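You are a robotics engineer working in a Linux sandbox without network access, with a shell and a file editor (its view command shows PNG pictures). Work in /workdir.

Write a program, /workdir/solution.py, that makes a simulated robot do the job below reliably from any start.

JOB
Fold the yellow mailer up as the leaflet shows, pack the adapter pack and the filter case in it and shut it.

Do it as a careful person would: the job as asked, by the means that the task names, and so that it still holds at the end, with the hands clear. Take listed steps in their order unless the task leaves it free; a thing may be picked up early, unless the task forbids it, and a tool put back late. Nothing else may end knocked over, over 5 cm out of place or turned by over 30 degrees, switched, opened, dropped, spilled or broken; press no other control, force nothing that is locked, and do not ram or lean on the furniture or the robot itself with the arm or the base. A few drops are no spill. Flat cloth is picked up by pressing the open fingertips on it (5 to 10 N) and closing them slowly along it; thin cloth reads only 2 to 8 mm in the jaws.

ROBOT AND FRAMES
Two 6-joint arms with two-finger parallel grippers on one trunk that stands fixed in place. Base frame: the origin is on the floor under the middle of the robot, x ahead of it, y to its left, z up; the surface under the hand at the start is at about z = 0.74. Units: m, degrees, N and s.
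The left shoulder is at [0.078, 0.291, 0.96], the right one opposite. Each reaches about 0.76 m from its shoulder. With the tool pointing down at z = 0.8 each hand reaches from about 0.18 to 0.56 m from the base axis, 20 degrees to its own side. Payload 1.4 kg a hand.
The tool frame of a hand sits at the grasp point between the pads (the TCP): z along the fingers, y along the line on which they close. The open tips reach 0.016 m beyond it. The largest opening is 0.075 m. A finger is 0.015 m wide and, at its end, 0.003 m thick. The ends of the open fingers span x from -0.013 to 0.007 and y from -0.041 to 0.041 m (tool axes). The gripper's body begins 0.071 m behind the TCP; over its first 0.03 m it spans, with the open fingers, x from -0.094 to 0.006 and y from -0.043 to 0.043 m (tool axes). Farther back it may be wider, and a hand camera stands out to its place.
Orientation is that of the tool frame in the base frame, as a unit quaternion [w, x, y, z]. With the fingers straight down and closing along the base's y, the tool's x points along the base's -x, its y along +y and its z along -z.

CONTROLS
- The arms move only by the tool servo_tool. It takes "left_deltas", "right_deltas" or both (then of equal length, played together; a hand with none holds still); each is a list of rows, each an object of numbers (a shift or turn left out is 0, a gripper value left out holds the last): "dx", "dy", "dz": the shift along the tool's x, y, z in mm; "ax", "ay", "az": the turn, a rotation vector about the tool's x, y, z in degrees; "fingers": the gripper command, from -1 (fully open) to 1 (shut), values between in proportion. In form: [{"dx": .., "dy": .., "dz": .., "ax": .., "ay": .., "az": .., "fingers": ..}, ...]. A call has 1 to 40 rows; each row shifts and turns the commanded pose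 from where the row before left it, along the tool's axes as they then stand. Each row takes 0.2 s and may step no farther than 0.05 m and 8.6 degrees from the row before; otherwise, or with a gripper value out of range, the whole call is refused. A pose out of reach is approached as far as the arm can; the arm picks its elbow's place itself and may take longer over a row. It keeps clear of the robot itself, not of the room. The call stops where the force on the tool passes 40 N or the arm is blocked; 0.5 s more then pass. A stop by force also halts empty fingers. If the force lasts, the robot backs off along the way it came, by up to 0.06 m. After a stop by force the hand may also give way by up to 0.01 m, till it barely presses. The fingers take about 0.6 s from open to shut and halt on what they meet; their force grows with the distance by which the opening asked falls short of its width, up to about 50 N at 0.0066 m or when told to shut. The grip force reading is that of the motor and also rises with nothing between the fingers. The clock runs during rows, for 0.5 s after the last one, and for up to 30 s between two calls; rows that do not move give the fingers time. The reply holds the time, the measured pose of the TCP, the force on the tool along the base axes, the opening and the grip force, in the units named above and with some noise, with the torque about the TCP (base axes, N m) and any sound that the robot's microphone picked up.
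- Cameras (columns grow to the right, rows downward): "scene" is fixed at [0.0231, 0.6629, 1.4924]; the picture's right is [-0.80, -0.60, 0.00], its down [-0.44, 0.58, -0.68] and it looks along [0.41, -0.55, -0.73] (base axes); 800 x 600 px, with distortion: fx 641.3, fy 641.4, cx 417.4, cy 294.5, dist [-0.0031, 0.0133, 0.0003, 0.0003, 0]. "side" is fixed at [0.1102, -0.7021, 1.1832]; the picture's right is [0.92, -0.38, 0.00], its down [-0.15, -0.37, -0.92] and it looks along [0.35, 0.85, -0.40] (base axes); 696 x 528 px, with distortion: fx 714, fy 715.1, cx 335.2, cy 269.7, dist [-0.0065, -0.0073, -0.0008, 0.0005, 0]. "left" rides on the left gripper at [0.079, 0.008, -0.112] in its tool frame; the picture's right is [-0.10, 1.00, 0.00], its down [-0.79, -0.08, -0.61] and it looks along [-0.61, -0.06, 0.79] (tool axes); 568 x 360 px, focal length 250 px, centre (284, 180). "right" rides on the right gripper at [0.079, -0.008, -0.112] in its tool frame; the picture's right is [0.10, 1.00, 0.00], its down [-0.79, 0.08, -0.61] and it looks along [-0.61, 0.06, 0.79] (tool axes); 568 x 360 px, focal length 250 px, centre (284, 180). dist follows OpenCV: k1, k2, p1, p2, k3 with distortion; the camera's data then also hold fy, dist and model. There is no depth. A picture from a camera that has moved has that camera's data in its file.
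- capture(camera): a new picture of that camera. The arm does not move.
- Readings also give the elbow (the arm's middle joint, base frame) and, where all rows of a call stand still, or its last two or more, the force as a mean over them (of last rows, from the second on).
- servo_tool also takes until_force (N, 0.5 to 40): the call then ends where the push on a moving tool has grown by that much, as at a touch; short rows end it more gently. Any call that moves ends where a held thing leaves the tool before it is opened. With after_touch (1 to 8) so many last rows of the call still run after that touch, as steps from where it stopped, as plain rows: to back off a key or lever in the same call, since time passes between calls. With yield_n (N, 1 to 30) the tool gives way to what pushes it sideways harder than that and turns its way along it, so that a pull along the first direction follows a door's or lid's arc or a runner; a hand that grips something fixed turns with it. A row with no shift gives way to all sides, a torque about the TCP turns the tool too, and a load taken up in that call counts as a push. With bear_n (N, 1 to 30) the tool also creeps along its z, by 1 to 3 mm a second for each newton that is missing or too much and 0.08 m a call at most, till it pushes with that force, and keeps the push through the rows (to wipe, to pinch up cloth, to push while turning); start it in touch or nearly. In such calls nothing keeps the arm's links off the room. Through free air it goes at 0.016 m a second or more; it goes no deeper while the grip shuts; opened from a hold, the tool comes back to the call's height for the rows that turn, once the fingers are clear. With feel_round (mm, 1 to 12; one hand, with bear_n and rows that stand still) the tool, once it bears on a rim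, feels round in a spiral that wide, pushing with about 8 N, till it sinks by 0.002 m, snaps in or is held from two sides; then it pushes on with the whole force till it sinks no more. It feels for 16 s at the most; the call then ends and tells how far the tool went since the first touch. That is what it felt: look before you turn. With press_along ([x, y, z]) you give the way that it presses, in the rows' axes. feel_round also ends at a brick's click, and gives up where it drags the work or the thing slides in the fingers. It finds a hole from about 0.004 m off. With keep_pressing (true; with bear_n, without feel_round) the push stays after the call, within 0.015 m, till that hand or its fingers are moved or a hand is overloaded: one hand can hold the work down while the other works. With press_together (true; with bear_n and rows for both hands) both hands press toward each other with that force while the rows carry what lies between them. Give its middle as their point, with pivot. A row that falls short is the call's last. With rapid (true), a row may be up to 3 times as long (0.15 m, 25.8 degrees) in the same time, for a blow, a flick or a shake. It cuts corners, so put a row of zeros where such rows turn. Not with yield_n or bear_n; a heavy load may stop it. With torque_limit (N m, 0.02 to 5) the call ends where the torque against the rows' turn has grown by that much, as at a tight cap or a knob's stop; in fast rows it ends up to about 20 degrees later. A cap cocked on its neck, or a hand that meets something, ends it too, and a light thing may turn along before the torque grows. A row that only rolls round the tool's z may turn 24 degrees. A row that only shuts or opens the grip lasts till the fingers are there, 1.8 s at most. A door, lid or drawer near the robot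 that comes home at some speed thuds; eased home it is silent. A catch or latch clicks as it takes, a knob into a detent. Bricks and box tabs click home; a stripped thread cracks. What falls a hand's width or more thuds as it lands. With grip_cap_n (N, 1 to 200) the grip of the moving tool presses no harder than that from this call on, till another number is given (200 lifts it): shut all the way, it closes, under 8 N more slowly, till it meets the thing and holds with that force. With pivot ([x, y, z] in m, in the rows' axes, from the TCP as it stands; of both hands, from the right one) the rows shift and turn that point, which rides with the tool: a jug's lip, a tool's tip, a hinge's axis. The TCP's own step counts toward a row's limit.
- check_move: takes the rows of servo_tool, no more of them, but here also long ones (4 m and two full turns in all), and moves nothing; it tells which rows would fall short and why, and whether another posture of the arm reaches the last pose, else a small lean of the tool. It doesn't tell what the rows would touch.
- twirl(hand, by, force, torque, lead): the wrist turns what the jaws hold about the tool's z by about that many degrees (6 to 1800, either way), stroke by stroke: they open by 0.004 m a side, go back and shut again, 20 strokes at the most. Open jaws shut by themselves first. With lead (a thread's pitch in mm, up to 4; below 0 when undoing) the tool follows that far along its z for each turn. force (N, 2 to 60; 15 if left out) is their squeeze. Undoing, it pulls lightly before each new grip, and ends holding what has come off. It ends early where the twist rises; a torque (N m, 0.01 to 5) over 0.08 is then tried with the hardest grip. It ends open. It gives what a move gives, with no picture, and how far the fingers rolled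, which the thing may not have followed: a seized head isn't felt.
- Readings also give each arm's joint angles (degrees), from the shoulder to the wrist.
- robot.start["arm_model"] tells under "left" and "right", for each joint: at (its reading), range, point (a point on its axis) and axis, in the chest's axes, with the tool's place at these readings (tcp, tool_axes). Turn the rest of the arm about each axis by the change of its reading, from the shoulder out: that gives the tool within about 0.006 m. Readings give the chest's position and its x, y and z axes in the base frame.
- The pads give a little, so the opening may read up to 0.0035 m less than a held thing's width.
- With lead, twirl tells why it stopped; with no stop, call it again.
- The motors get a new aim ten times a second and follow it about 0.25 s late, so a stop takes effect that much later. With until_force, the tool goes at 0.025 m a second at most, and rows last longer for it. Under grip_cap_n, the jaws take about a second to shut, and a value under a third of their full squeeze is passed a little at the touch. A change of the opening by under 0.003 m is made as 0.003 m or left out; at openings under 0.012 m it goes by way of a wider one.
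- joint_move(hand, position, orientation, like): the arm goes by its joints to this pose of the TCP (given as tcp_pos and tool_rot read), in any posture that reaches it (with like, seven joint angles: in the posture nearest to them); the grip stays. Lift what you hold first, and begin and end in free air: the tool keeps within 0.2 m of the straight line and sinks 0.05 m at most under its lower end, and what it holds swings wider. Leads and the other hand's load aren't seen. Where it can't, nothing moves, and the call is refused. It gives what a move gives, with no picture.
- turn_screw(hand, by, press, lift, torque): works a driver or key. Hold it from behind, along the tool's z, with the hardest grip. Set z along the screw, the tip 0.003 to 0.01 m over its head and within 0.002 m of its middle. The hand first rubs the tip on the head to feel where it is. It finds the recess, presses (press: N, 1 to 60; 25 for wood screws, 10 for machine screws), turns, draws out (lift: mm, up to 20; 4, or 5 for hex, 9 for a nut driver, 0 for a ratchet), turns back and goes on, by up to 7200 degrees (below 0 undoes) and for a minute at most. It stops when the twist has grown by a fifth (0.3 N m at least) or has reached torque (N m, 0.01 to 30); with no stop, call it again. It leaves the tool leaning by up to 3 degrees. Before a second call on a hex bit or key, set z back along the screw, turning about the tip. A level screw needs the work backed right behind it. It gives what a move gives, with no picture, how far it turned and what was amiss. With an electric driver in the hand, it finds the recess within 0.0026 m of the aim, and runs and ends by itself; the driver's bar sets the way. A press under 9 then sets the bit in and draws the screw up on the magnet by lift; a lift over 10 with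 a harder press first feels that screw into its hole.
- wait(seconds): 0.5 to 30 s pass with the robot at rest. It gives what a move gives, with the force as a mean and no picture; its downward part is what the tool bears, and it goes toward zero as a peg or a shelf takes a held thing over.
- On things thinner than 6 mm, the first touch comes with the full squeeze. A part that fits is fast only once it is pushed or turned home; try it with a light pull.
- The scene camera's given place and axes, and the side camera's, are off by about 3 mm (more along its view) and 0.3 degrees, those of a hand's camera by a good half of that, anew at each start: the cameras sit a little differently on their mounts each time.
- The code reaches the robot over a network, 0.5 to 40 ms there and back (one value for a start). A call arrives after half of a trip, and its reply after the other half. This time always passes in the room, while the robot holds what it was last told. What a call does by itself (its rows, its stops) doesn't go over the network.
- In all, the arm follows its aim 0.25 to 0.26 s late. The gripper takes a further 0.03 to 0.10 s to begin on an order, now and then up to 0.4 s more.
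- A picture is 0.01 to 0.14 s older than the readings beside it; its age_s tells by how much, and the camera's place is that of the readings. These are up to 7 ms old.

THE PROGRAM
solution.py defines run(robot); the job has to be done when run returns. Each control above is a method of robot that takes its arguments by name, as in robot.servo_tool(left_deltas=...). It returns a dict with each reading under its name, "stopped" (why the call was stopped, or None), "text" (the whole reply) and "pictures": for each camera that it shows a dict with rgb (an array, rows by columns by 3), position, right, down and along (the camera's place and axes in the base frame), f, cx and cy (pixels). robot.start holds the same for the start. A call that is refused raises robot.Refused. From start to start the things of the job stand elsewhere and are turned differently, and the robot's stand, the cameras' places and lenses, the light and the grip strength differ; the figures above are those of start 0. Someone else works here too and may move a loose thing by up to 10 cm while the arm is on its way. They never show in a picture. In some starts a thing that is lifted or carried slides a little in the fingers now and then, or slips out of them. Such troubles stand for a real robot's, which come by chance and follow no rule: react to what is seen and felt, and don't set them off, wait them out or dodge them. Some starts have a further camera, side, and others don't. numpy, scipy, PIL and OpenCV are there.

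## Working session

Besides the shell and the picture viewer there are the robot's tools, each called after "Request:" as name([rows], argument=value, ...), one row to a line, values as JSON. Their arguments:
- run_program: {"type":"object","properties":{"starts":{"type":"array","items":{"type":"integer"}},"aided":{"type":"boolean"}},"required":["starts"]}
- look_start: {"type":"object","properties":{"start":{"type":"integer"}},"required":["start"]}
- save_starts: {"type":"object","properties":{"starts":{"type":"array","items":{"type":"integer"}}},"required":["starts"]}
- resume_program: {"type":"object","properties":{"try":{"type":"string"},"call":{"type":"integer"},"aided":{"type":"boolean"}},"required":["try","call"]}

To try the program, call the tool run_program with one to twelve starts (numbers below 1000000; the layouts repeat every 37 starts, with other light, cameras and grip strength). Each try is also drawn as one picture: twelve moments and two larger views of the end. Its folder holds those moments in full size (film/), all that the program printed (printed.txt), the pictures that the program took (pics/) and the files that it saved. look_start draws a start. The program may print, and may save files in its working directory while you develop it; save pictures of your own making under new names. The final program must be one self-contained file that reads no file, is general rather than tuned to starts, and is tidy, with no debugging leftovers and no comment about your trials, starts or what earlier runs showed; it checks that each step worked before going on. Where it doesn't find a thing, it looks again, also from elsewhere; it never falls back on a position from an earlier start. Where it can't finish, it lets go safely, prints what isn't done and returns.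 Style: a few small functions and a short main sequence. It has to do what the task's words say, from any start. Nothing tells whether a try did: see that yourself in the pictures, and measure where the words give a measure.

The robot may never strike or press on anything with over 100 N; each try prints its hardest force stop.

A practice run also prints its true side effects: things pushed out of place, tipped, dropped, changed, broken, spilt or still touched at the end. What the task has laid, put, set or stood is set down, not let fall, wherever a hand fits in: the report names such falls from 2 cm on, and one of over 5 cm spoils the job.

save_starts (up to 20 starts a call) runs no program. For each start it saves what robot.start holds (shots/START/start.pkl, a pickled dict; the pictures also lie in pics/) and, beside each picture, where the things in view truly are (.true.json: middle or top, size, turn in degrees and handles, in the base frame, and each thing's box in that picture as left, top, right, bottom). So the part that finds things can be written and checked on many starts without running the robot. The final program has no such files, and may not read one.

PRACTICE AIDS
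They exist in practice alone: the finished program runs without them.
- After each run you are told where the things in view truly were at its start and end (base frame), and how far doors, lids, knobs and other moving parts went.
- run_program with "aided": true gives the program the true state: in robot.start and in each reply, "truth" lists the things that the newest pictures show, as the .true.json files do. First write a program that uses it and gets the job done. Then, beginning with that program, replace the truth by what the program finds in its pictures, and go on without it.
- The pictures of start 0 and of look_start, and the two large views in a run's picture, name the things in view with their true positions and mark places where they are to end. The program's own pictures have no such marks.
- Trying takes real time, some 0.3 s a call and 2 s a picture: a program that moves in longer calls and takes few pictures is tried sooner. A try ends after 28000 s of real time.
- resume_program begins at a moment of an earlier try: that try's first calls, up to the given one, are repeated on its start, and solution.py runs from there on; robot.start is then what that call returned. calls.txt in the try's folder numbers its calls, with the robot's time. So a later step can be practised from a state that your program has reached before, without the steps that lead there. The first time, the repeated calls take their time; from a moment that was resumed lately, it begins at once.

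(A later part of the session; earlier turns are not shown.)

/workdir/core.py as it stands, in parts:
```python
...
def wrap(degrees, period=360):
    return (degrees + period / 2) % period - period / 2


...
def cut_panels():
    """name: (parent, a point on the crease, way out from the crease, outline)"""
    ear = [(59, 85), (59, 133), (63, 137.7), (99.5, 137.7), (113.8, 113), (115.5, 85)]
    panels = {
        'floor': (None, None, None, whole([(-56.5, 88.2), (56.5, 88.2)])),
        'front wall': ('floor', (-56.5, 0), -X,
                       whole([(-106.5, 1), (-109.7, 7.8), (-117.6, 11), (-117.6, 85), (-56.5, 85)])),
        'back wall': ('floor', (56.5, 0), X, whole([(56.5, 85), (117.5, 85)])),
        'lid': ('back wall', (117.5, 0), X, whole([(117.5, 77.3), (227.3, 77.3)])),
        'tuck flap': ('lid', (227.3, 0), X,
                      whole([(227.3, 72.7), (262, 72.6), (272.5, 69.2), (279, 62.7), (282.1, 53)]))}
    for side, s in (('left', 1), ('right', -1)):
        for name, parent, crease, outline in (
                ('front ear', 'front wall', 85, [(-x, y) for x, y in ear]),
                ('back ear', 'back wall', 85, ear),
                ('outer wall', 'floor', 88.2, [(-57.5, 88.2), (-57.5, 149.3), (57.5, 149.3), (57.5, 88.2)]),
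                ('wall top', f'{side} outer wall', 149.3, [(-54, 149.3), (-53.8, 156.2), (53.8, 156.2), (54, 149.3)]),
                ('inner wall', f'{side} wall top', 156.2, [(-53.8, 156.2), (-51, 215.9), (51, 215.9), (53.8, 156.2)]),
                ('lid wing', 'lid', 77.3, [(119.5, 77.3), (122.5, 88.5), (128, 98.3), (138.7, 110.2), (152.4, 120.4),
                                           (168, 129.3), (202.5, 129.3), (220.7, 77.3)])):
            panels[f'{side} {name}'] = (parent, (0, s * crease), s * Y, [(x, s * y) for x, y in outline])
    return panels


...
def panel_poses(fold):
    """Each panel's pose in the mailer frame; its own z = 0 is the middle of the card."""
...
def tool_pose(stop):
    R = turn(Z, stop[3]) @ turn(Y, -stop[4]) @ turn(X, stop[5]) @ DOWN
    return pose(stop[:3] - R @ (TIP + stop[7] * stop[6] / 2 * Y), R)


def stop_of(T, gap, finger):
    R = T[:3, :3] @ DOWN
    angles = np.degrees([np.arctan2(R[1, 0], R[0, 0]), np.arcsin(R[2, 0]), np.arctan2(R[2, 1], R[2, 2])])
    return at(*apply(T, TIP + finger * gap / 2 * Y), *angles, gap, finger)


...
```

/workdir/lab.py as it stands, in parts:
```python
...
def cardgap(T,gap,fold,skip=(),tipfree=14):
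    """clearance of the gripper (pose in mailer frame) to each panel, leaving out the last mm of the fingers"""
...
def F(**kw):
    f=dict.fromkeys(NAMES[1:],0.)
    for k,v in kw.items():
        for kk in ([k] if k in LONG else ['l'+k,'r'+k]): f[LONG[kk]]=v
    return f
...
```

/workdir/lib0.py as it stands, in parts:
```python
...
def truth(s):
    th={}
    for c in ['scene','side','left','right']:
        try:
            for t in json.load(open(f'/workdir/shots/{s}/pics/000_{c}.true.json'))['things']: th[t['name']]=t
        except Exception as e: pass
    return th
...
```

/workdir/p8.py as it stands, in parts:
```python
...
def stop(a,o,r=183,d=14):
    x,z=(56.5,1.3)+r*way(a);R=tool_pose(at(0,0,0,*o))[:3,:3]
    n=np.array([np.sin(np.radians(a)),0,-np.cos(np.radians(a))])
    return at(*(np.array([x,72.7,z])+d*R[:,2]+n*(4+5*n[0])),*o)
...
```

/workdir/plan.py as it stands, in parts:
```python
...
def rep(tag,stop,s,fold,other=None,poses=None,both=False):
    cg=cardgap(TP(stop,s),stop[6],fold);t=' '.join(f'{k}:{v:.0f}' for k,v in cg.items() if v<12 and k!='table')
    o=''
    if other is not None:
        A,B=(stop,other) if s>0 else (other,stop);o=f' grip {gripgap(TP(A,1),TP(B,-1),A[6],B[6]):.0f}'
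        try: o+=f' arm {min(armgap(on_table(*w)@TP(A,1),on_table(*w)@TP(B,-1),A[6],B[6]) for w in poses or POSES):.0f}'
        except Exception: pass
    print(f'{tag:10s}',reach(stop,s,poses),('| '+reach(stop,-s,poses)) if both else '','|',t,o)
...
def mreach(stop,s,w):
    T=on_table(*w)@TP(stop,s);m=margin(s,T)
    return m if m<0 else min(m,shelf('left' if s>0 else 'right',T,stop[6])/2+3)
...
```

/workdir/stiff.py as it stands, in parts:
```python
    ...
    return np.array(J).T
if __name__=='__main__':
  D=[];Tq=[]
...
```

Request:
resume_program(try="runs/053_start0", call=100, aided=true)

```text
start 0: the program ran to its end; ended at 295 s after 30 calls; force stops 0; side effects: none; picture: runs/060_start0/film.png
truly, at the start (base frame, m): yellow mailer middle [0.395, 0.176, 0.741], turned -80.0 degrees; adapter pack middle [0.385, -0.105, 0.753], turned -3.0 degrees; yellow mailer inside top [0.399, 0.177, 0.743], turned -80.0 degrees; filter case middle [0.379, -0.195, 0.752], turned -3.0 degrees; goods tray middle [0.382, -0.15, 0.746], turned -3.0 degrees; yellow mailer right inner wall middle [0.427, -0.007, 0.741], turned to 0.0 degrees (shut 90.0, open 0.0); yellow mailer right front ear middle [0.33, 0.053, 0.741], turned to -0.0 degrees (shut 90.0, open 0.0); yellow mailer right wall top middle [0.422, 0.026, 0.741], turned to 0.0 degrees (shut 90.0, open 0.0); yellow mailer right outer wall middle [0.416, 0.059, 0.741], turned to -0.0 degrees (shut 90.0, open 0.0); yellow mailer front wall middle [0.309, 0.161, 0.741], turned to 0.0 degrees (shut 90.0, open 0.0); yellow mailer left front ear middle [0.291, 0.269, 0.741], turned to -0.0 degrees (shut 90.0, open 0.0); yellow mailer left outer wall middle [0.374, 0.293, 0.741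], turned to -0.0 degrees (shut 90.0, open 0.0); yellow mailer right back ear middle [0.498, 0.083, 0.741], turned to 0.0 degrees (shut 90.0, open 0.0); yellow mailer back wall middle [0.481, 0.191, 0.741], turned to -0.0 degrees (shut 90.0, open 0.0); yellow mailer left wall top middle [0.368, 0.327, 0.741], turned to 0.0 degrees (shut 90.0, open 0.0); yellow mailer left inner wall middle [0.362, 0.359, 0.741], turned to 0.0 degrees (shut 90.0, open 0.0)
truly, at the end (base frame, m): yellow mailer middle [0.311, 0.153, 0.798], turned -78.0 degrees; adapter pack middle [0.385, -0.105, 0.753], turned -3.0 degrees; yellow mailer inside top [0.313, 0.153, 0.794], turned -78.0 degrees; filter case middle [0.379, -0.195, 0.752], turned -3.0 degrees; yellow mailer right front ear middle [0.357, 0.075, 0.829], turned to 89.5 degrees (shut 90.0, open 0.0); yellow mailer left front ear middle [0.321, 0.242, 0.829], turned to 89.5 degrees (shut 90.0, open 0.0); yellow mailer right outer wall middle [0.36, 0.073, 0.798], turned to 89.6 degrees (shut 90.0, open 0.0); yellow mailer left outer wall middle [0.322, 0.246, 0.798], turned to 89.6 degrees (shut 90.0, open 0.0); yellow mailer right inner wall middle [0.36, 0.08, 0.798], turned to 96.5 degrees (shut 90.0, open 0.0); yellow mailer left inner wall middle [0.325, 0.239, 0.798], turned to 95.1 degrees (shut 90.0, open 0.0); yellow mailer left wall top middle [0.353, 0.249, 0.799], turned to 84.2 degrees (shut 90.0, open 0.0); yellow mailer right wall top middle [0.39, 0.082, 0.799], turned to 82.7 degrees (shut 90.0, open 0.0); yellow mailer front wall middle [0.34, 0.159, 0.854], turned to 90.6 degrees (shut 90.0, open 0.0); yellow mailer right back ear middle [0.358, 0.076, 0.767], turned to 89.5 degrees (shut 90.0, open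 0.0); yellow mailer left back ear middle [0.322, 0.242, 0.767], turned to 89.5 degrees (shut 90.0, open 0.0); yellow mailer left lid wing middle [0.404, 0.275, 0.742], turned to 0.3 degrees (shut 90.0, open 0.0)
truly, parts that move: yellow mailer right inner wall turns from 90 (shut) to 0 (open) degrees: 0 at the start, 0 to 103 on the way, 96.5 at the end; yellow mailer right front ear turns from 90 (shut) to 0 (open) degrees: -0 at the start, -0 to 90.1 on the way, 89.5 at the end; yellow mailer right wall top turns from 90 (shut) to 0 (open) degrees: 0 at the start, -0.4 to 99.2 on the way, 82.7 at the end; yellow mailer right outer wall turns from 90 (shut) to 0 (open) degrees: -0 at the start, -0 to 90.4 on the way, 89.6 at the end; yellow mailer front wall turns from 90 (shut) to 0 (open) degrees: 0 at the start, 0 to 91.1 on the way, 90.6 at the end; yellow mailer left front ear turns from 90 (shut) to 0 (open) degrees: -0 at the start, -0 to 90 on the way, 89.5 at the end; yellow mailer left outer wall turns from 90 (shut) to 0 (open) degrees: -0 at the start, -0 to 90.4 on the way, 89.6 at the end; yellow mailer right back ear turns from 90 (shut) to 0 (open) degrees: 0 at the start, 0 to 90.1 on the way, 89.5 at the end
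-0.2 68.7 38.9] off [6.6 7.6 2.5] w19 F[0.8, 3.0, 0.3] fw=91 bw=90 low=90 lwt=99 liw=60 lfe=90 lbe=90 llw=0 M [393, 169, 741] 10.0 0
110 a l [ 2.1 89.9 18.4] off [ 2.1 -0.1  1.4] w28 F[-3.2, 1.7, 2.8] fw=91 bw=90 low=90 lwt=99 liw=59 lfe=90 lbe=90 llw=0 M [393, 169, 742] 10.0 0
   grip 0.9
111 b l [ 2.4 91.3 20. ] off [2.4 1.3 1. ] w9 F[-0.1, -1.4, 3.9] fw=91 bw=90 low=90 lwt=70 liw=110 lfe=90 lbe=90 llw=0 M [393, 169, 742] 10.0 0
   grip 50.0
  ~ 112 heard: click, click
112 c l [ 0.1 91.2 13.4] off [25.5 -6.9 11.4] w10 F[2.4, -1.1, 6.7] fw=91 bw=89 low=90 lwt=82 liw=99 lfe=90 lbe=90 llw=0 M [393, 169, 741] 10.0 0
   grip 4.2
MARK side1 call 112 t=265.4
114 R off l [ 1.8 91.3 14.7] off [10.8 -1.6  4.6] w9 F[-1.6, -0.7, 2.8] fw=91 bw=89 row=2 rwt=2 riw=2 rfe=87 rbe=85 lwt=83 liw=98 M [393, 170, 743] 10.0 1
115 tilt l [ 1.7 98.9 15.1] off [ 1.7  4.5 -1.4] w9 F[-0.5, 1.0, 1.6] fw=91 bw=89 row=2 rwt=1 riw=1 rfe=87 rbe=85 lwt=83 liw=98 M [393, 180, 764] 11.0 15
[0.428, 0.004, 0.814]
118 down l [-1.1 91.7 13.4] off [26.8 -5.8 12.5] w9 F[2.8, 0.1, 12.7] fw=91 bw=89 row=15 rwt=9 riw=8 rfe=87 rbe=85 lwt=83 liw=97 M [396, 172, 742] 12.0 0
[ 1.8 91.3 14.7 -0.4 35.7 -0.9] [-1.1 91.7 13.4 -0.5 35.5  1.9] [393.5 165.7  10.4]
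119 A r [-12.6  88.8 100.8] off [-0.3  2.3 -1.7] w0 F[-2.8, -3.1, 2.0] fw=91 bw=89 row=87 rwt=6 riw=5 rfe=89 rbe=89 rlw=0 M [395, 172, 741] 12.0 0
120 J[64. 84.] r [-8.  64.7 85.9] off [ 4.7  2.9 -0.3] w55 F[-0.6, -4.6, 2.1] fw=91 bw=89 row=90 rwt=39 riw=12 rfe=90 rbe=90 rlw=0 M [395, 172, 741] 12.0 0
121 J[69. 61.] r [-5.6 68.3 64.9] off [13.1 -3.3 12.8] w32 F[6.2, 2.0, -0.5] fw=91 bw=89 row=90 rwt=86 riw=8 rfe=90 rbe=90 rlw=0 M [395, 173, 741] 12.0 0
122 J[62. 38.] r [ 2.8 60.1 41.9] off [ 9.4 -1.   6.1] w27 F[-2.2, -4.8, 4.9] fw=91 bw=89 row=90 rwt=99 riw=42 rfe=90 rbe=90 rlw=0 M [395, 173, 741] 12.0 0
123 a r [ 5.6 89.  21.8] off [ 5.6 -1.   4.8] w30 F[-0.5, -1.9, 4.6] fw=91 bw=89 row=90 rwt=99 riw=54 rfe=90 rbe=90 rlw=0 M [395, 173, 741] 12.0 0
   grip 0.5
124 b r [ 6.2 90.1 22.2] off [6.2 0.1 3.2] w9 F[2.9, 5.1, 3.0] fw=91 bw=89 row=90 rwt=77 riw=103 rfe=90 rbe=90 rlw=0 M [395, 173, 741] 12.0 0
   grip 49.8
  ~ 125 heard: click, click
125 c r [ 1.4 91.7 10.5] off [ 24.1 -13.   15.2] w10 F[0.8, 1.8, 7.8] fw=91 bw=89 row=90 rwt=82 riw=99 rfe=90 rbe=90 rlw=0 M [395, 173, 741] 12.0 0
   grip 5.0
MARK side2 call 125 t=289.7
130 survey 0.21 [368.1 160.5  11.7] [311. 153.  12.] bw=87/89 lid=-4/0 llw=-7/0 rlw=3/0 tf=-1/-1
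MARK let_go call 130 t=294.5
```

```bash
cd /workdir && cat plan.py; for f in p5 p6 p7 p8; do echo "== $f"; head -30 $f.py | cut -c1-260; done; cat geo.py | head -50
```

```text
from lab import *
POSES=[(395,176,10),(340,270,0),(405,200,0),(360,100,0)]
def reach(stop,s,poses=None):
    out=[]
    for w in poses or POSES:
        T=on_table(*w)@TP(stop,s);m=margin(s,T)
        if m>-99:
            q=joints(s,T);j=np.minimum(q-LIMITS[:,0],LIMITS[:,1]-q).argmin()+1;sh=shelf('left' if s>0 else 'right',T,stop[6])
            out.append(f'{m:.0f}(J{j})'+(f'S{sh:.0f}' if sh<15 else ''))
        else: out.append('far')
    return ' '.join(out)
def rep(tag,stop,s,fold,other=None,poses=None,both=False):
    cg=cardgap(TP(stop,s),stop[6],fold);t=' '.join(f'{k}:{v:.0f}' for k,v in cg.items() if v<12 and k!='table')
    o=''
    if other is not None:
        A,B=(stop,other) if s>0 else (other,stop);o=f' grip {gripgap(TP(A,1),TP(B,-1),A[6],B[6]):.0f}'
        try: o+=f' arm {min(armgap(on_table(*w)@TP(A,1),on_table(*w)@TP(B,-1),A[6],B[6]) for w in poses or POSES):.0f}'
        except Exception: pass
    print(f'{tag:10s}',reach(stop,s,poses),('| '+reach(stop,-s,poses)) if both else '','|',t,o)
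import itertools
def mreach(stop,s,w):
    T=on_table(*w)@TP(stop,s);m=margin(s,T)
    return m if m<0 else min(m,shelf('left' if s>0 else 'right',T,stop[6])/2+3)
def search(frames,yaws,pitches,rolls,poses,sides=(1,-1),need=4,top=8):
    """frames: list of (stop, fold, skip)"""
    out=[]
    for o in itertools.product(yaws,pitches,rolls):
        c=99;who=''
        for st,fold,skip in frames:
            st=st.copy();st[3:6]=o;g=cardgap(TP(st),st[6],fold,skip);k=min(g,key=g.get)
            if g[k]<c: c=g[k];who=k
            if c<need: break
        if c<need: continue
        m=[]
        for s in sides:
            for w in poses:
                m.append(min(mreach(np.r_[st[:3],o,st[6:]],s,w) for st,_,_ in frames))
        out.append((min(m),c,who,o,np.round(m).astype(int).tolist()))
    out.sort(key=lambda t:-min(t[0],20)-min(t[1],12))
    for t in out[:top]: print(f'  o={t[3]} clear {t[1]:.0f} ({t[2]}) reach {t[4]}')
== p5
from plan import *
PS=[(395,176,10),(400,120,0),(400,200,0),(380,270,15)]
sc=[]
H=at(-10,50,CARD,0,10,-40)
for a,r,y,o in [(20,112,100,(0,40,-50)),(60,112,100,(0,40,-50)),(100,112,100,(0,40,-50)),(143,75,60,(0,0,-45))]:
    x,z=arc(56.5,r,a,1);st=at(x,y,z,*o)
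    f=F(fw=85,bw=a+12 if a<120 else a)
    rep(str(a),st,1,f,H,PS)
    sc.append((f,[(TP(st,1),0),(TP(H,-1),0)],str(a)))
draw(sc,S=.8)
== p6
from plan import *
PS=[(400,120,0),(395,176,10),(380,270,15)]
for bw in (140,120,105):
  for p in ((-45,84),(-35,84),(-40,70)):
    print(bw,p)
    search([(at(*p,CARD),F(fw=85,bw=bw),('floor','low','rwt','riw','lwt','liw','row'))],range(-120,61,15),range(-30,61,10),range(-60,61,10),PS,sides=(-1,),need=3,top=3)
print('flap')
search([(at(-10,146,CARD),F(fw=85,bw=143),('floor','low','rwt','riw','lwt','liw','row'))],range(-120,61,15),range(-30,61,10),range(-60,61,10),PS,sides=(-1,),need=3,top=6)
== p7
from plan import *
for g in (0,75):
    P=cloud(g)
    print('gap',g)
    for d in (2,10,20,30,40,50,60,70,80,90,100,110,120,130,150,170):
        Q=P[np.abs(16-P[:,2]-d)<3]
        if len(Q): print(d,Q[:,0].min().round(),Q[:,0].max().round(),Q[:,1].min().round(),Q[:,1].max().round())
poses=[(395,176,10),(380,270,0),(405,200,0),(360,100,0),(380,150,0)]
for pitch in (0,10,20):
  for a,r in ((4,182),(30,182),(60,182),(90,182),(105,182)):
    x,z=(56.5,1.3)+r*way(a)
    rep(f'{pitch} {a}',at(x,55,z,0,pitch,-50),1,F(fw=85,bw=a+8 if a<60 else a+2),at(-30,72,CARD,-100,40,0),poses)
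== p8
from plan import *
# tuck side edge contact: flank touches (r=183,y=72.7) about 14 mm from the tip
def stop(a,o,r=183,d=14):
    x,z=(56.5,1.3)+r*way(a);R=tool_pose(at(0,0,0,*o))[:3,:3]
    n=np.array([np.sin(np.radians(a)),0,-np.cos(np.radians(a))])
    return at(*(np.array([x,72.7,z])+d*R[:,2]+n*(4+5*n[0])),*o)
for psi in (10,25,40):
  poses=[(380,270,psi),(405,200,psi),(380,100,psi)]
  for a in (7,30,60,90,105):
    out=[]
    for o in itertools.product(range(-60,41,10),range(-10,41,10),range(-60,-19,10)):
        st=stop(a,o);m=[mreach(st,1,w) for w in poses]
        if min(m)<3: continue
        g=cardgap(TP(st),0,F(fw=85,bw=a),skip=('tf',),tipfree=20);k=min(g,key=g.get)
        if g[k]>3: out.append((min(min(m),15)+min(g[k],12),o,k,round(g[k]),np.round(m).astype(int).tolist()))
    out.sort(key=lambda t:-t[0]);print(psi,a,len(out),[t[1:] for t in out[:4]])
import numpy as np
from kin import *
from scipy.spatial.distance import cdist
PZ=[16,0,-16,-32,-48,-51,-71];PX=[-1,-13,-27,-45,-80,-95,-95];PT=[1.8,3.5,8,15,22,25,25]
def finger(step=7):
    P=[]
    for z in np.r_[16:-16:-4,-16:-72:-5]:
        x0=np.interp(-z,-np.array(PZ),PX);t=np.interp(-z,-np.array(PZ),PT)
        for x in np.linspace(x0,7,max(2,int((7-x0)/step)+1)): P+=[(x,0,z),(x,t,z)]
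    return np.array(P)
FING=finger()
def boxpts(lo,hi,step=12):
    g=[np.linspace(a,b,max(2,int((b-a)/step)+1)) for a,b in zip(lo,hi)];P=np.stack(np.meshgrid(*g),-1).reshape(-1,3)
    return P[((P==lo)|(P==hi)).any(1)]
a=np.linspace(0,2*np.pi,12,endpoint=False)
BODY=np.vstack([boxpts((-94,-43,-87),(6,43,-71)),boxpts((-92,-17,-110),(-70,17,-87)),[(-44+29*np.cos(t),29*np.sin(t),z) for t in a for z in range(-100,-190,-15)],
  boxpts((-15,-6,-124),(60,6,-114)),apply(pose((79,0,-115),turn(Y,-38)),boxpts((-14,-24,-14),(14,24,14)))])
def cloud(g):
    w=(1-g)/2*37.5
    return np.vstack([FING+[0,w,0],(FING+[0,w,0])*[1,-1,1],BODY])
def ggap(TL,TR,gl,gr): return cdist(apply(TL,cloud(gl)),apply(TR,cloud(gr))).min()
def low(T,g): 
    P=apply(T,cloud(g));return P[P[:,2].argmin()]
```

```bash
cd /workdir && cat > p12.py <<'E'
from plan import *
BOX=dict(fw=90,bw=90,fe=90,be=90,ow=90,wt=82,iw=98)
def on_panel(name,stop,f0,f1):
    i=NAMES.index(name);return stop_of(panel_poses(f1)[i]@inv(panel_poses(f0)[i])@tool_pose(stop),stop[6],stop[7])
PS=[(395,176,10),(420,150,20),(400,100,0),(420,40,0)]
if __name__=='__main__':
  for pitch in (45,55):
    for hold in (at(-56.5,55,35,-90,45,0),at(-25,85,48,0,45,0,9)):
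      print('wing pitch',pitch,hold[:6])
      rep('hold',hold,-1,F(**BOX,lw=85),None,PS,both=True)
      for w in (0,45,90,120,140):
        f=F(**BOX,llw=w);st=on_panel('left lid wing',at(56.5,77.3+28,62.4+62,-90,pitch,0),F(**BOX),f)
        rep(f'w{w}',st,1,f,hold,PS,both=True)
  hold=at(-56.5,55,35,-90,45,0)
  for pitch in (0,20,40):
    for lid in (0,-20):
      print('tuck pitch',pitch,'lid',lid)
      for w in (0,45,90,105,120):
        f=F(**BOX,lw=85,tf=w,lid=lid*w/120);st=on_panel('tuck flap',at(56.5,40,62.4+110+25,-90,pitch,0),F(**BOX),f)
        rep(f't{w}',st,1,f,hold,PS)
E
python p12.py 2>&1 | cut -c1-200
```

```text
wing pitch 45 [-56.5  55.   35.  -90.   45.    0. ]
hold       53(J5) 46(J5) 56(J5) 51(J5) | 34(J3) 30(J3) 42(J3) 46(J5) | fw:-10 rfe:0 row:0 rwt:-5 riw:-5 
w0         24(J6) 43(J6) 28(J6) 38(J4) | 38(J4) far 49(J5) 46(J5) | llw:-8  grip inf arm 175
w45        39(J3) 36(J3) 46(J3) 52(J3) | 78(J3) 67(J3) 63(J3) 59(J3) | llw:-8  grip inf arm 152
w90        33(J3) 41(J3) 42(J3) 53(J3) | 59(J5) 67(J3) 55(J5) 60(J5) | llw:-8  grip 77 arm 86
w120       49(J3) 45(J5) 49(J5) 47(J5) | far 34(J3) 26(J4) 40(J4) | tf:2 llw:-8  grip 17 arm 34
w140       36(J6) 19(J6) 36(J6) 26(J4) | far far far 4(J4) | lid:10 tf:-6 llw:-8  grip 1 arm 4
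wing pitch 45 [-25.  85.  48.   0.  45.   0.]
hold       56(J5) 67(J5) 53(J5) 50(J3) | 15(J3) 24(J3) 23(J3) 35(J3) | fw:7 rfe:3 row:-7 rwt:1 riw:-8 
w0         24(J6) 43(J6) 28(J6) 38(J4) | 38(J4) far 49(J5) 46(J5) | llw:-8  grip inf arm 147
w45        39(J3) 36(J3) 46(J3) 52(J3) | 78(J3) 67(J3) 63(J3) 59(J3) | llw:-8  grip inf arm 108
w90        33(J3) 41(J3) 42(J3) 53(J3) | 59(J5) 67(J3) 55(J5) 60(J5) | llw:-8  grip 76 arm 58
w120       49(J3) 45(J5) 49(J5) 47(J5) | far 34(J3) 26(J4) 40(J4) | tf:2 llw:-8  grip 16 arm 17
w140       36(J6) 19(J6) 36(J6) 26(J4) | far far far 4(J4) | lid:10 tf:-6 llw:-8  grip 3 arm 4
wing pitch 55 [-56.5  55.   35.  -90.   45.    0. ]
hold       53(J5) 46(J5) 56(J5) 51(J5) | 34(J3) 30(J3) 42(J3) 46(J5) | fw:-10 rfe:0 row:0 rwt:-5 riw:-5 
w0         15(J6) 33(J5) 21(J6) 33(J5) | 38(J5) far 39(J5) 36(J5) | llw:-8  grip inf arm 177
w45        30(J3) 26(J3) 36(J3) 42(J3) | 70(J3) 64(J5) 51(J3) 48(J3) | llw:-8  grip inf arm 155
w90        23(J3) 32(J3) 31(J3) 43(J3) | 52(J5) 64(J5) 47(J5) 53(J5) | llw:-8  grip 71 arm 82
w120       39(J5) 34(J5) 39(J5) 37(J5) | 21(J3) 40(J5) 28(J4) 34(J5) | llw:-8  grip 19 arm 31
w140       30(J6) 10(J6) 31(J6) 23(J6) | far far far -4(J4) | tf:4 llw:-8  grip 2 arm -17
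wing pitch 55 [-25.  85.  48.   0.  45.   0.]
hold       56(J5) 67(J5) 53(J5) 50(J3) | 15(J3) 24(J3) 23(J3) 35(J3) | fw:7 rfe:3 row:-7 rwt:1 riw:-8 
w0         15(J6) 33(J5) 21(J6) 33(J5) | 38(J5) far 39(J5) 36(J5) | llw:-8  grip inf arm 163
w45        30(J3) 26(J3) 36(J3) 42(J3) | 70(J3) 64(J5) 51(J3) 48(J3) | llw:-8  grip inf arm 112
w90        23(J3) 32(J3) 31(J3) 43(J3) | 52(J5) 64(J5) 47(J5) 53(J5) | llw:-8  grip 76 arm 49
w120       39(J5) 34(J5) 39(J5) 37(J5) | 21(J3) 40(J5) 28(J4) 34(J5) | llw:-8  grip 5 arm -15
w140       30(J6) 10(J6) 31(J6) 23(J6) | far far far -4(J4) | tf:4 llw:-8  grip 3 arm -17
tuck pitch 0 lid 0
t0         10(J4) 5(J4) 3(J4) far  | tf:-7  grip 98
t45        45(J3) 53(J5) 53(J3) 58(J5)  | tf:-7  grip 36 arm 20
t90        -20(J4)S15 -7(J4) -11(J4) -0(J4)  | tf:-7  grip 2 arm 1
t105       -56(J4)S-4 -49(J4) -46(J4)S3 -34(J4)  | tf:-7  grip 2 arm 0
t120       -72(J4) -67(J4) -63(J4) -52(J4)  | fw:10 tf:-7  grip 1 arm -3
tuck pitch 0 lid -20
t0         10(J4) 5(J4) 3(J4) far  | tf:-7  grip 98
t45        56(J3) 56(J4) 58(J6) 56(J4)  | tf:-7  grip 48 arm 19
t90        23(J3) 33(J5) 31(J3) 42(J4)  | tf:-7  grip 4 arm 9
t105       -8(J4) 3(J4) -1(J4) 9(J4)  | tf:-7  grip 3 arm -0
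t120       -39(J4) -32(J4) -30(J4) -19(J4)  | tf:-7  grip 2 arm -1
tuck pitch 20 lid 0
t0         20(J4) 23(J4) 16(J4) 10(J4)  | tf:-8  grip inf arm 93
t45        34(J3) 41(J3) 41(J3) 52(J3)  | tf:-8  grip 68 arm 63
t90        -34(J4)S8 -20(J4) -23(J4)S13 -10(J4)  | tf:-8  grip 9 arm 19
t105       -64(J4)S-28 -51(J4)S-1 -51(J4)S-11 -38(J4)S14  | tf:-8  grip 10 arm 22
t120       -75(J4)S3 -66(J4) -65(J4) -53(J4)  | fw:-1 tf:-8 lwt:11 liw:11  grip 14 arm 17
tuck pitch 20 lid -20
t0         20(J4) 23(J4) 16(J4) 10(J4)  | tf:-8  grip inf arm 93
t45        45(J3) 51(J3) 49(J6) 54(J6)  | tf:-8  grip 79 arm 60
t90        11(J3) 21(J3) 20(J3) 28(J4)  | tf:-8  grip 17 arm 33
t105       -20(J4) -10(J4) -11(J4) -1(J4)  | tf:-8  grip 11 arm 17
t120       -47(J4)S2 -37(J4) -36(J4) -24(J4)  | tf:-8  grip 17 arm 18
tuck pitch 40 lid 0
t0         26(J4) 38(J4) 25(J4) 27(J4)  | tf:-8  grip inf arm 124
t45        29(J3) 30(J3) 35(J3) 43(J3)  | tf:-8  grip inf arm 106
t90        -40(J4)S8 -30(J4)S12 -27(J4) -16(J4)  | tf:-8  grip 48 arm 63
t105       -66(J4)S-27 -56(J4)S-14 -53(J4)S-1 -39(J4)  | tf:-8 llw:6  grip 47 arm 65
t120       -76(J4)S-3 -67(J4)S7 -65(J4) -52(J4)  | fw:-8 tf:-8 lfe:11 low:9 lwt:8 liw:9 llw:-4  grip 52 arm 73
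tuck pitch 40 lid -20
t0         26(J4) 38(J4) 25(J4) 27(J4)  | tf:-8  grip inf arm 124
t45        40(J3) 40(J3) 42(J6) 49(J6)  | tf:-8  grip inf arm 104
t90        9(J3) 12(J4) 16(J4) 20(J4)  | tf:-8  grip 49 arm 67
t105       -24(J4) -19(J4) -15(J4) -6(J4)  | tf:-8 llw:6  grip 40 arm 59
t120       -48(J4)S6 -42(J4) -37(J4) -26(J4)  | tf:-8 llw:-4  grip 43 arm 60
```

```bash
cd /workdir && cat > p13.py <<'E'
from p12 import *
PS=[(395,176,10),(420,150,20),(400,100,0),(400,230,10),(440,176,0)]
def Tg(tf,p,gap=0,lid=0): return on_panel('tuck flap',at(56.5,48,62.4+110+25,-90,p,0,gap),F(**BOX),F(**BOX,tf=tf,lid=lid))
def Wg(e):
    u=np.array([-way(e)[1],way(e)[0]]);v=np.array([-way(e)[0],-way(e)[1]])
    return at(*((56.5,77.3)+40*u-5*v),128,np.interp(e,[0,90,142],[5,15,35]),np.interp(e,[90,142],[5,0]),-58)
def Cl(l,tf,o,y=0):
    x,z=(56.5,62.4)+110*way(90+l)+30*way(90+l+tf)+3*way(l+tf)
    return at(x,y,z,*o)
if __name__=='__main__':
  for p in (60,75,88):
    print('pitch',p)
    for tf in (0,40,75,100,120):
        rep(f't{tf}',Tg(tf,p),-1,F(**BOX,tf=tf),None,PS,both=True)
    rep('open',Tg(75,p,40),1,F(**BOX,tf=75,llw=87),Tg(75,p),PS)
  for e in (0,45,90,120,142):
    rep(f'w{e}',Wg(e),1,F(**BOX,tf=75,llw=e),Tg(75,75),PS,both=True)
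  back=at(62,40,45,0,0,-55)
  rep('back',back,-1,F(**BOX,tf=75,lw=87),None,PS)
  for o in ((-90,15,45),(-90,15,35),(-60,30,30)):
    print(o)
    for l,tf in ((0,72),(0,112),(30,114),(60,115),(70,112)):
      rep(f'c{l}',Cl(l,tf,o,-25),1,F(**BOX,tf=tf,lid=l,lw=90),back,PS)
E
python p13.py 2>&1 | cut -c1-200
```

```text
pitch 60
t0         37(J5) far 39(J5) far 41(J3) | 25(J4) 31(J5) 28(J4) 9(J4) 1(J4) | tf:-7 
t40        54(J5) 39(J5) 52(J3) 58(J5) 62(J5) | 28(J6) 29(J3) 30(J5) 7(J6) 10(J6) | tf:-7 
t75        27(J4) 33(J4) 17(J4) 33(J4) 29(J4) | 9(J3) 3(J4) 14(J4) 15(J3) 17(J5) | tf:-7 
t100       -2(J4) 1(J4) -14(J4) 6(J4) 2(J4) | -51(J4)S-1 -47(J4)S-4 -39(J4) -52(J4)S9 -35(J4) | tf:-7 
t120       -17(J4) -16(J4) -30(J4) -7(J4) -12(J4) | -72(J4) -63(J4)S13 -60(J4) -80(J4) -64(J4) | fw:1 tf:-7 rfe:5 row:4 rwt:2 riw:-7 
open       9(J3) 3(J4) 14(J4) 15(J3) 17(J5)  | llw:4  grip 92 arm 92
pitch 75
t0         25(J5) 6(J3) 27(J5) 29(J5) 32(J5) | 10(J6) 15(J5) 13(J5) -12(J6) -20(J4) | tf:-6 
t40        36(J5) 21(J5) 40(J5) 41(J5) 45(J5) | 5(J6) 22(J5) 12(J5) -39(J6) -31(J6) | tf:-6 
t75        24(J4) 24(J5) 13(J4) 29(J4) 24(J4) | 6(J5) 1(J4) 11(J5) -40(J6) -56(J6) | tf:-6 
t100       4(J4) 8(J4) -8(J4) 12(J4) 7(J4) | -46(J4) -36(J4) -31(J4) -49(J4) -88(J4) | tf:-6 
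t120       -6(J4) -5(J4) -20(J4) 3(J4) -3(J4) | -78(J4) -52(J4) -57(J4) -64(J4) -86(J4) | tf:-6 
open       6(J5) 1(J4) 11(J5) -40(J6) -56(J6)  | llw:-15  grip 94 arm 97
pitch 88
t0         19(J5) 6(J5) 22(J5) 24(J5) 28(J5) | -47(J6) 4(J5) -35(J6) -54(J6) -61(J4) | tf:-6 
t40        23(J5) 8(J5) 23(J4) 28(J5) 32(J5) | -34(J6) 7(J5) -47(J6) -35(J4) -45(J4) | tf:-6 
t75        21(J4) 9(J5) 9(J4) 27(J4) 21(J4) | -21(J4) -4(J4) -21(J4) -28(J4) -38(J4) | tf:-6 
t100       13(J4) 9(J5) 1(J4) 19(J6) 14(J4) | -22(J4) -20(J4) -31(J4) -26(J4) -37(J4) | tf:-6 
t120       0(J6) 4(J6) -3(J4) -0(J6) -1(J6) | -25(J4) -29(J4) -39(J4) -26(J4) -39(J4) | tf:-6 rlw:4 
open       -21(J4) -4(J4) -21(J4) -28(J4) -38(J4)  | llw:-16  grip 96 arm 96
w0         30(J5) 30(J5) 30(J5) 15(J4) 4(J4) | 37(J5) far 37(J5) 39(J3) 42(J5) | llw:-1  grip inf arm 172
w45        30(J5) 32(J5) 30(J5) 29(J4) 24(J4) | 41(J5) 34(J5) 42(J5) 44(J5) 47(J5) | llw:6  grip inf arm 163
w90        31(J5) 36(J5) 32(J5) 30(J5) 30(J5) | 47(J5) 38(J5) 49(J5) 51(J5) 54(J5) |   grip inf arm 138
w120       35(J5) 31(J3) 38(J5) 32(J5) 32(J5) | 52(J6) 46(J5) 50(J6) 49(J6) 46(J6) |   grip inf arm 118
w142       34(J3) 27(J3) 40(J3) 36(J5) 37(J5) | 43(J6) 52(J5) 41(J6) 40(J6) 38(J6) | llw:9  grip inf arm 105
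back       16(J3) far 40(J5) far 25(J3)  | bw:0 lid:0 rbe:2 row:-20 rwt:4 riw:4 rlw:2 
(-90, 15, 45)
c0         47(J3) 58(J5) 55(J3) 41(J3) 50(J3)  | tf:4  grip 88
c0         44(J3) 58(J5) 52(J3) 38(J3) 47(J3)  |   grip 79
c30        34(J3) 50(J3) 42(J3) 27(J3) 35(J3)  |   grip 76
c60        27(J3) 45(J3) 35(J3) 18(J3) 27(J3)  | tf:11  grip 67
c70        25(J3) 43(J3) 33(J3) 16(J3) 25(J3)  | tf:9  grip 62
(-90, 15, 35)
c0         55(J3) 61(J4) 64(J3) 50(J3) 58(J6)  | tf:7  grip 88
c0         52(J3) 65(J3) 60(J3) 47(J3) 57(J3)  |   grip 80
c30        41(J3) 56(J3) 49(J3) 35(J3) 44(J3)  |   grip 80
c60        32(J3) 48(J3) 40(J3) 25(J3) 34(J3)  | tf:9  grip 63
c70        30(J3) 47(J3) 38(J3) 23(J3) 32(J3)  | lid:11 tf:7  grip 55
(-60, 30, 30)
c0         57(J3) 60(J4) 66(J3) 52(J3) 62(J3)  | tf:5  grip 88
c0         54(J3) 61(J5) 63(J3) 48(J3) 59(J3)  |   grip 80
c30        43(J3) 58(J5) 51(J3) 36(J3) 46(J3)  |   grip 82
c60        34(J3) 51(J3) 42(J3) 27(J3) 36(J3)  | lid:7 tf:4  grip 58
c70        32(J3) 49(J3) 40(J3) 24(J3) 34(J3)  | lid:4 tf:2  grip 50
```

```bash
cd /workdir && cat > p14.py <<'E'
from p13 import *
def Tg(tf,p,gap=0,lid=0,y=35): return on_panel('tuck flap',at(56.5,y,62.4+110+25,-90,p,0,gap),F(**BOX),F(**BOX,tf=tf,lid=lid))
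if __name__=='__main__':
  f=F(**BOX)
  for p in (20,25,30,35):
    for y in (34,-34):
        print(p,y,{k:round(v) for k,v in cardgap(TP(at(4,y,7,0,p,0,62),-1),62,f).items() if v<25},{k:round(v) for k,v in cardgap(TP(at(0,y,80,0,p,0,62),-1),62,f).items() if v<25})
  sets={'pack':[(at(4,y,z,0,28,0,62),-1) for y in (34,-34) for z in (7,90)],
   'holdR':[(Tg(0,35),-1)],'wingL':[(Wg(e),1) for e in (0,90,142)],'holdL':[(Tg(0,25),1)],'wingR':[(Wg(e),-1) for e in (0,90,142)],
   'roll':[(Tg(115,25,0,-25),1)],'back':[(at(64,40,45,0,0,-55),-1)],'close':[(Cl(l,tf,(-90,15,40),-25),1) for l,tf in ((0,72),(70,112))]}
  print(list(sets))
  for x in (380,410,440):
    for y in (100,150,200):
      for psi in (0,15,30):
        print(x,y,psi,[round(min(mreach(st,s,(x,y,psi)) for st,s in v)) for v in sets.values()])
  for e in (0,45,90,120,142):
    rep(f'w{e}',Wg(e),1,F(**BOX,llw=e),Tg(0,35),PS[:3]);rep(f'w{e}',Wg(e),-1,F(**BOX,rlw=e),Tg(0,25),PS[:3])
E
python p14.py 2>&1 | cut -c1-200
```

```text
20 34 {'floor': 17, 'bw': 19, 'lid': -17, 'tf': 16, 'rfe': 2, 'rbe': 6, 'row': 1, 'rwt': -15, 'riw': -5, 'rlw': -17, 'table': 20} {'lid': 0, 'tf': -13, 'rlw': 3}
20 -34 {'floor': 17, 'bw': 19, 'lid': -17, 'tf': 16, 'lfe': 2, 'lbe': 6, 'low': 1, 'lwt': -15, 'liw': -5, 'llw': -17, 'table': 20} {'lid': 0, 'tf': -13, 'llw': 3}
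25 34 {'floor': 16, 'lid': -8, 'tf': 22, 'rfe': 0, 'rbe': 8, 'row': 1, 'rwt': -16, 'riw': -5, 'rlw': -8, 'table': 19} {'lid': 7, 'tf': -4, 'rlw': 11}
25 -34 {'floor': 16, 'lid': -8, 'tf': 22, 'lfe': 0, 'lbe': 8, 'low': 1, 'lwt': -16, 'liw': -5, 'llw': -8, 'table': 19} {'lid': 7, 'tf': -4, 'llw': 11}
30 34 {'floor': 15, 'fw': 20, 'lid': 0, 'rfe': -1, 'rbe': 9, 'row': -2, 'rwt': -19, 'riw': -9, 'rlw': 0, 'table': 18} {'lid': 14, 'tf': 3, 'rlw': 20}
30 -34 {'floor': 15, 'fw': 20, 'lid': 0, 'lfe': -1, 'lbe': 9, 'low': -2, 'lwt': -19, 'liw': -9, 'llw': 0, 'table': 18} {'lid': 14, 'tf': 3, 'llw': 20}
35 34 {'floor': 14, 'fw': 13, 'lid': 9, 'rfe': -5, 'rbe': 10, 'row': -2, 'rwt': -21, 'riw': -9, 'rlw': 9, 'table': 17} {'lid': 22, 'tf': 13}
35 -34 {'floor': 14, 'fw': 13, 'lid': 9, 'lfe': -5, 'lbe': 10, 'low': -2, 'lwt': -21, 'liw': -9, 'llw': 9, 'table': 17} {'lid': 22, 'tf': 13}
['pack', 'holdR', 'wingL', 'holdL', 'wingR', 'roll', 'back', 'close']
380 100 0 [31, 29, 30, 21, 38, -21, 41, 33]
380 100 15 [35, -99, 21, 30, 32, -20, 33, 33]
380 100 30 [37, -99, 10, 37, -99, -16, -99, 29]
380 150 0 [-99, 15, 22, 19, 36, -27, 44, 23]
380 150 15 [10, -99, 23, 27, 34, -27, 14, 33]
380 150 30 [32, -99, 10, 35, -99, -24, -99, 29]
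380 200 0 [-99, -99, 8, 16, 33, -31, 46, 14]
380 200 15 [-99, -99, 28, 24, 36, -34, -99, 25]
380 200 30 [-99, -99, 13, 32, -99, -31, -99, 29]
410 100 0 [22, 19, 30, 17, 37, -15, 40, 37]
410 100 15 [39, -99, 28, 27, 31, -14, -99, 48]
410 100 30 [48, -99, 17, 35, -99, -11, -99, 43]
410 150 0 [-99, -99, 18, 15, 38, -20, 43, 27]
410 150 15 [-99, -99, 30, 25, 27, -20, -99, 39]
410 150 30 [17, -99, 17, 33, -99, -18, -99, 43]
410 200 0 [-99, -99, 3, 12, 35, -22, 36, 19]
410 200 15 [-99, -99, 30, 22, 5, -25, -99, 29]
410 200 30 [-99, -99, 20, 30, -99, -23, -99, 42]
440 100 0 [-99, -99, 27, 11, 37, -9, 39, 41]
440 100 15 [25, -99, 31, 22, -99, -9, -99, 54]
440 100 30 [39, -99, 23, 32, -99, -6, -99, 51]
440 150 0 [-99, -99, 13, 10, 39, -13, 33, 32]
440 150 15 [-99, -99, 30, 21, -99, -14, -99, 43]
440 150 30 [-99, -99, 23, 30, -99, -12, -99, 53]
440 200 0 [-99, -99, -5, 7, 36, -15, -99, 25]
440 200 15 [-99, -99, 30, 18, -99, -17, -99, 35]
440 200 30 [-99, -99, 26, 28, -99, -16, -99, 47]
w0         30(J5) 30(J5) 30(J5)  | llw:-1  grip inf
w0         37(J5) far 37(J5)  | rlw:-1  grip inf
w45        30(J5) 32(J5) 30(J5)  | llw:6  grip inf
w45        41(J5) 34(J5) 42(J5)  | rlw:6  grip inf arm 156
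w90        31(J5) 36(J5) 32(J5)  |   grip inf
w90        47(J5) 38(J5) 49(J5)  |   grip inf arm 138
w120       35(J5) 31(J3) 38(J5)  |   grip inf
w120       52(J6) 46(J5) 50(J6)  |   grip inf arm 120
w142       34(J3) 27(J3) 40(J3)  | llw:9  grip inf
w142       43(J6) 52(J5) 41(J6)  | rlw:9  grip inf arm 108
```

```bash
cd /workdir && cat > p15.py <<'E'
from p13 import *
def Tg(tf,p,gap=0,lid=0,y=48): return on_panel('tuck flap',at(56.5,y,62.4+110+25,-90,p,0,gap),F(**BOX),F(**BOX,tf=tf,lid=lid))
if __name__=='__main__':
  f=F(**BOX)
  for p,r in ((33,8),(33,12),(35,14)):
    y=33
    print(p,r,{k:round(v) for k,v in cardgap(TP(at(-1,y,12,0,p,r,62),-1),62,f).items() if v<25},{k:round(v) for k,v in cardgap(TP(at(-5,y,80,0,p,r,62),-1),62,f).items() if v<25})
  sets={'pack':[(at(-1,y,z,0,33,y/3,62),-1) for y in (33,-33) for z in (12,85)],
   'holdR':[(Tg(0,80),-1),(Tg(0,80,40,0,100),-1)],'roll':[(Tg(120,85,0,-20),-1)],'wingL':[(Wg(e),1) for e in (0,90,142)],'holdL':[(Tg(72,25,0,-10,30),1)],'wingR':[(Wg(e),-1) for e in (0,90,142)],
   'back':[(at(64,40,45,0,0,-55),-1)],'close':[(Cl(l,tf,(-90,15,40),-25),1) for l,tf in ((0,72),(70,112))]}
  print(list(sets))
  for x in (370,390,410,430):
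    for y in (90,120,150,180):
      for psi in (0,10,20):
        m=[round(min(mreach(st,s,(x,y,psi)) for st,s in v)) for v in sets.values()]
        if min(m)>-5: print(x,y,psi,m)
  for e in (0,45,90,120,142):
    rep(f'w{e}',Wg(e),-1,F(**BOX,rlw=e,tf=72,lid=-5),Tg(72,25,0,-5,30),PS[:3])
  rep('holdL',Tg(72,25,50,-10,30),1,F(**BOX,llw=87,tf=72,lid=-10),None,PS[:3])
E
python p15.py 2>&1 | cut -c1-250
```

```text
33 8 {'floor': 16, 'fw': 14, 'lid': 5, 'rfe': 10, 'rbe': 18, 'row': 12, 'rwt': 7, 'riw': 5, 'rlw': 14, 'table': 18} {'lid': 14, 'tf': 9}
33 12 {'floor': 14, 'fw': 14, 'lid': 3, 'rfe': 14, 'rbe': 20, 'row': 17, 'rwt': 12, 'riw': 10, 'rlw': 16, 'table': 16} {'lid': 9, 'tf': 7}
35 14 {'floor': 12, 'fw': 11, 'lid': 5, 'rfe': 16, 'rbe': 21, 'row': 19, 'rwt': 14, 'riw': 12, 'rlw': 21, 'table': 15} {'lid': 11, 'tf': 9}
['pack', 'holdR', 'roll', 'wingL', 'holdL', 'wingR', 'back', 'close']
370 90 0 [27, 19, -3, 30, 22, 37, 40, 32]
370 90 10 [27, 11, 3, 23, 24, 33, 36, 31]
370 90 20 [30, 8, 7, 15, 27, 30, 22, 26]
370 120 0 [27, 22, 0, 30, 19, 38, 42, 28]
370 120 10 [27, 13, 6, 24, 19, 34, 37, 31]
370 150 0 [19, 26, 4, 23, 16, 36, 44, 22]
370 150 10 [27, 16, 9, 26, 16, 36, 39, 30]
370 180 10 [16, 19, 13, 29, 13, 38, 35, 24]
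390 90 0 [36, 18, 1, 30, 26, 37, 40, 36]
390 90 10 [37, 10, 6, 28, 27, 33, 36, 40]
390 120 0 [28, 21, 3, 29, 22, 39, 42, 30]
390 120 10 [37, 13, 9, 29, 23, 34, 37, 38]
390 150 0 [16, 25, 7, 21, 20, 37, 43, 24]
390 150 10 [31, 15, 13, 30, 20, 36, 31, 32]
410 90 0 [35, 17, 4, 30, 29, 37, 39, 39]
410 90 10 [45, 10, 10, 31, 30, 32, 32, 46]
410 120 0 [26, 20, 7, 27, 26, 39, 41, 33]
410 120 10 [38, 12, 13, 30, 26, 34, 24, 41]
410 150 10 [27, 14, 16, 30, 23, 35, 6, 35]
430 90 0 [34, 17, 7, 30, 33, 36, 39, 42]
430 90 10 [44, 10, 13, 31, 34, 32, 7, 50]
430 120 0 [24, 20, 10, 24, 30, 38, 40, 36]
w0         37(J5) far 37(J5)  | rlw:-8  grip inf
w45        41(J5) 34(J5) 42(J5)  | rlw:4  grip inf arm 139
w90        47(J5) 38(J5) 49(J5)  |   grip inf arm 115
w120       52(J6) 46(J5) 50(J6)  |   grip 79 arm 96
w142       43(J6) 52(J5) 41(J6)  |   grip 52 arm 68
holdL      18(J3) 27(J3) 26(J3)  |  
```

```bash
cd /workdir && cat > p16.py <<'E'
from plan import *
for n in range(37):
    t=lib0.truth(n);row=[]
    for name,ks in (('adapter pack',(90,270)),('filter case',(0,90,180,270))):
        g=t[name];x,y=np.array(g['centre'][:2])*1000;best=[]
        for roll in (0,10,20,30):
            m=max((min(mreach(at(0,0,z,0,33,r,75),-1,(x,y,g['yaw']+k)) for z in (9,50)),wrap(g['yaw']+k),r) for k in ks for r in {roll,-roll})
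            best.append(f'{m[0]:4.0f}')
        row.append(f'{x:.0f},{y:.0f} {m[1]:.0f}:'+''.join(best))
    print(n,*row,sep='\t')
E
python p16.py
```

```text
0	385,-105 87:  55  50  35  29	379,-195 -3:  41  38  35  39
1	388,-130 97:  41  47  36  27	376,-41 7:  57  53  43  39
2	597,-298 68:  31  54  59  64	631,-215 68:  44  56  62  65
3	462,-115 2:  61  63  54  54	552,-112 2:  68  70  70  64
4	286,-217 104:  19  23  12   7	308,-305 -76:  30  23  18  13
5	527,-118 18:  73  73  66  54	612,-89 108:  45  45  41  44
6	326,-53 -14:   8  11  16  16	414,-75 76:  61  56  45  40
7	456,-83 18:  62  66  61  57	371,-111 18:  33  40  37  39
8	252,-227 -46:  -7   2  11  17	314,-291 44:  22  32  42  40
9	305,-130 3:  -6  -4  -2   1	394,-126 3:  47  47  40  43
10	429,-177 -16:  50  58  51  37	343,-152 -16:  36  47  48  32
11	471,-262 65:  54  55  45  37	509,-180 -25:  65  66  58  53
12	290,-295 -17:  -9  -5   0   6	376,-321 -17:  31  37  38  46
13	526,-135 0:  74  72  70  64	436,-135 0:  53  59  53  45
14	251,-255 -10: -11  -9 -12 -16	340,-271 -10:  32  28  20  25
15	485,-379 -17:  56  59  60  55	399,-352 -17:  33  36  41  47
16	298,-190 124:  23  18  13  15	349,-264 34:  37  39  40  45
17	347,-202 81:  39  40  32  20	362,-113 -9:  46  55  42  34
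18	598,-159 -23:  52  64  66  67	515,-124 -23:  63  72  64  58
19	422,-238 -39:  49  55  41  27	352,-181 51:  36  42  46  45
20	421,-221 6:  40  42  47  48	331,-230 -84:  24  30  20  18
21	388,-247 -90:  27  33  31  22	389,-337 0:  30  33  37  41
22	551,-239 21:  74  73  72  60	466,-271 21:  51  56  55  47
23	428,-169 96:  34  41  44  33	437,-258 6:  42  43  46  51
24	433,-116 107:  29  36  43  41	407,-30 17:  48  52  54  54
25	432,-92 34:  55  57  61  54	358,-142 34:  32  34  39  45
26	483,-104 5:  68  65  62  62	394,-112 5:  47  49  40  42
27	314,-300 93:  16  21  18   9	310,-210 93:  33  26  20  15
28	437,-265 27:  44  50  53  45	517,-224 27:  67  66  62  62
29	519,-89 10:  72  73  72  61	608,-74 100:  43  47  48  54
30	453,-196 99:  25  31  38  40	438,-108 9:  55  61  55  51
31	538,-79 -25:  52  68  72  69	456,-41 65:  69  66  61  58
32	443,-251 36:  47  55  52  45	516,-199 36:  69  64  61  60
33	285,-273 -64:  26  26  20  15	325,-353 26:  27  38  41  31
34	537,-299 -36:  67  67  61  58	463,-247 -36:  59  56  42  37
35	544,-286 -4:  72  72  67  55	634,-292 -4:  54  54  52  47
36	420,-226 79:  44  46  35  26	438,-137 -11:  59  58  51  41
```

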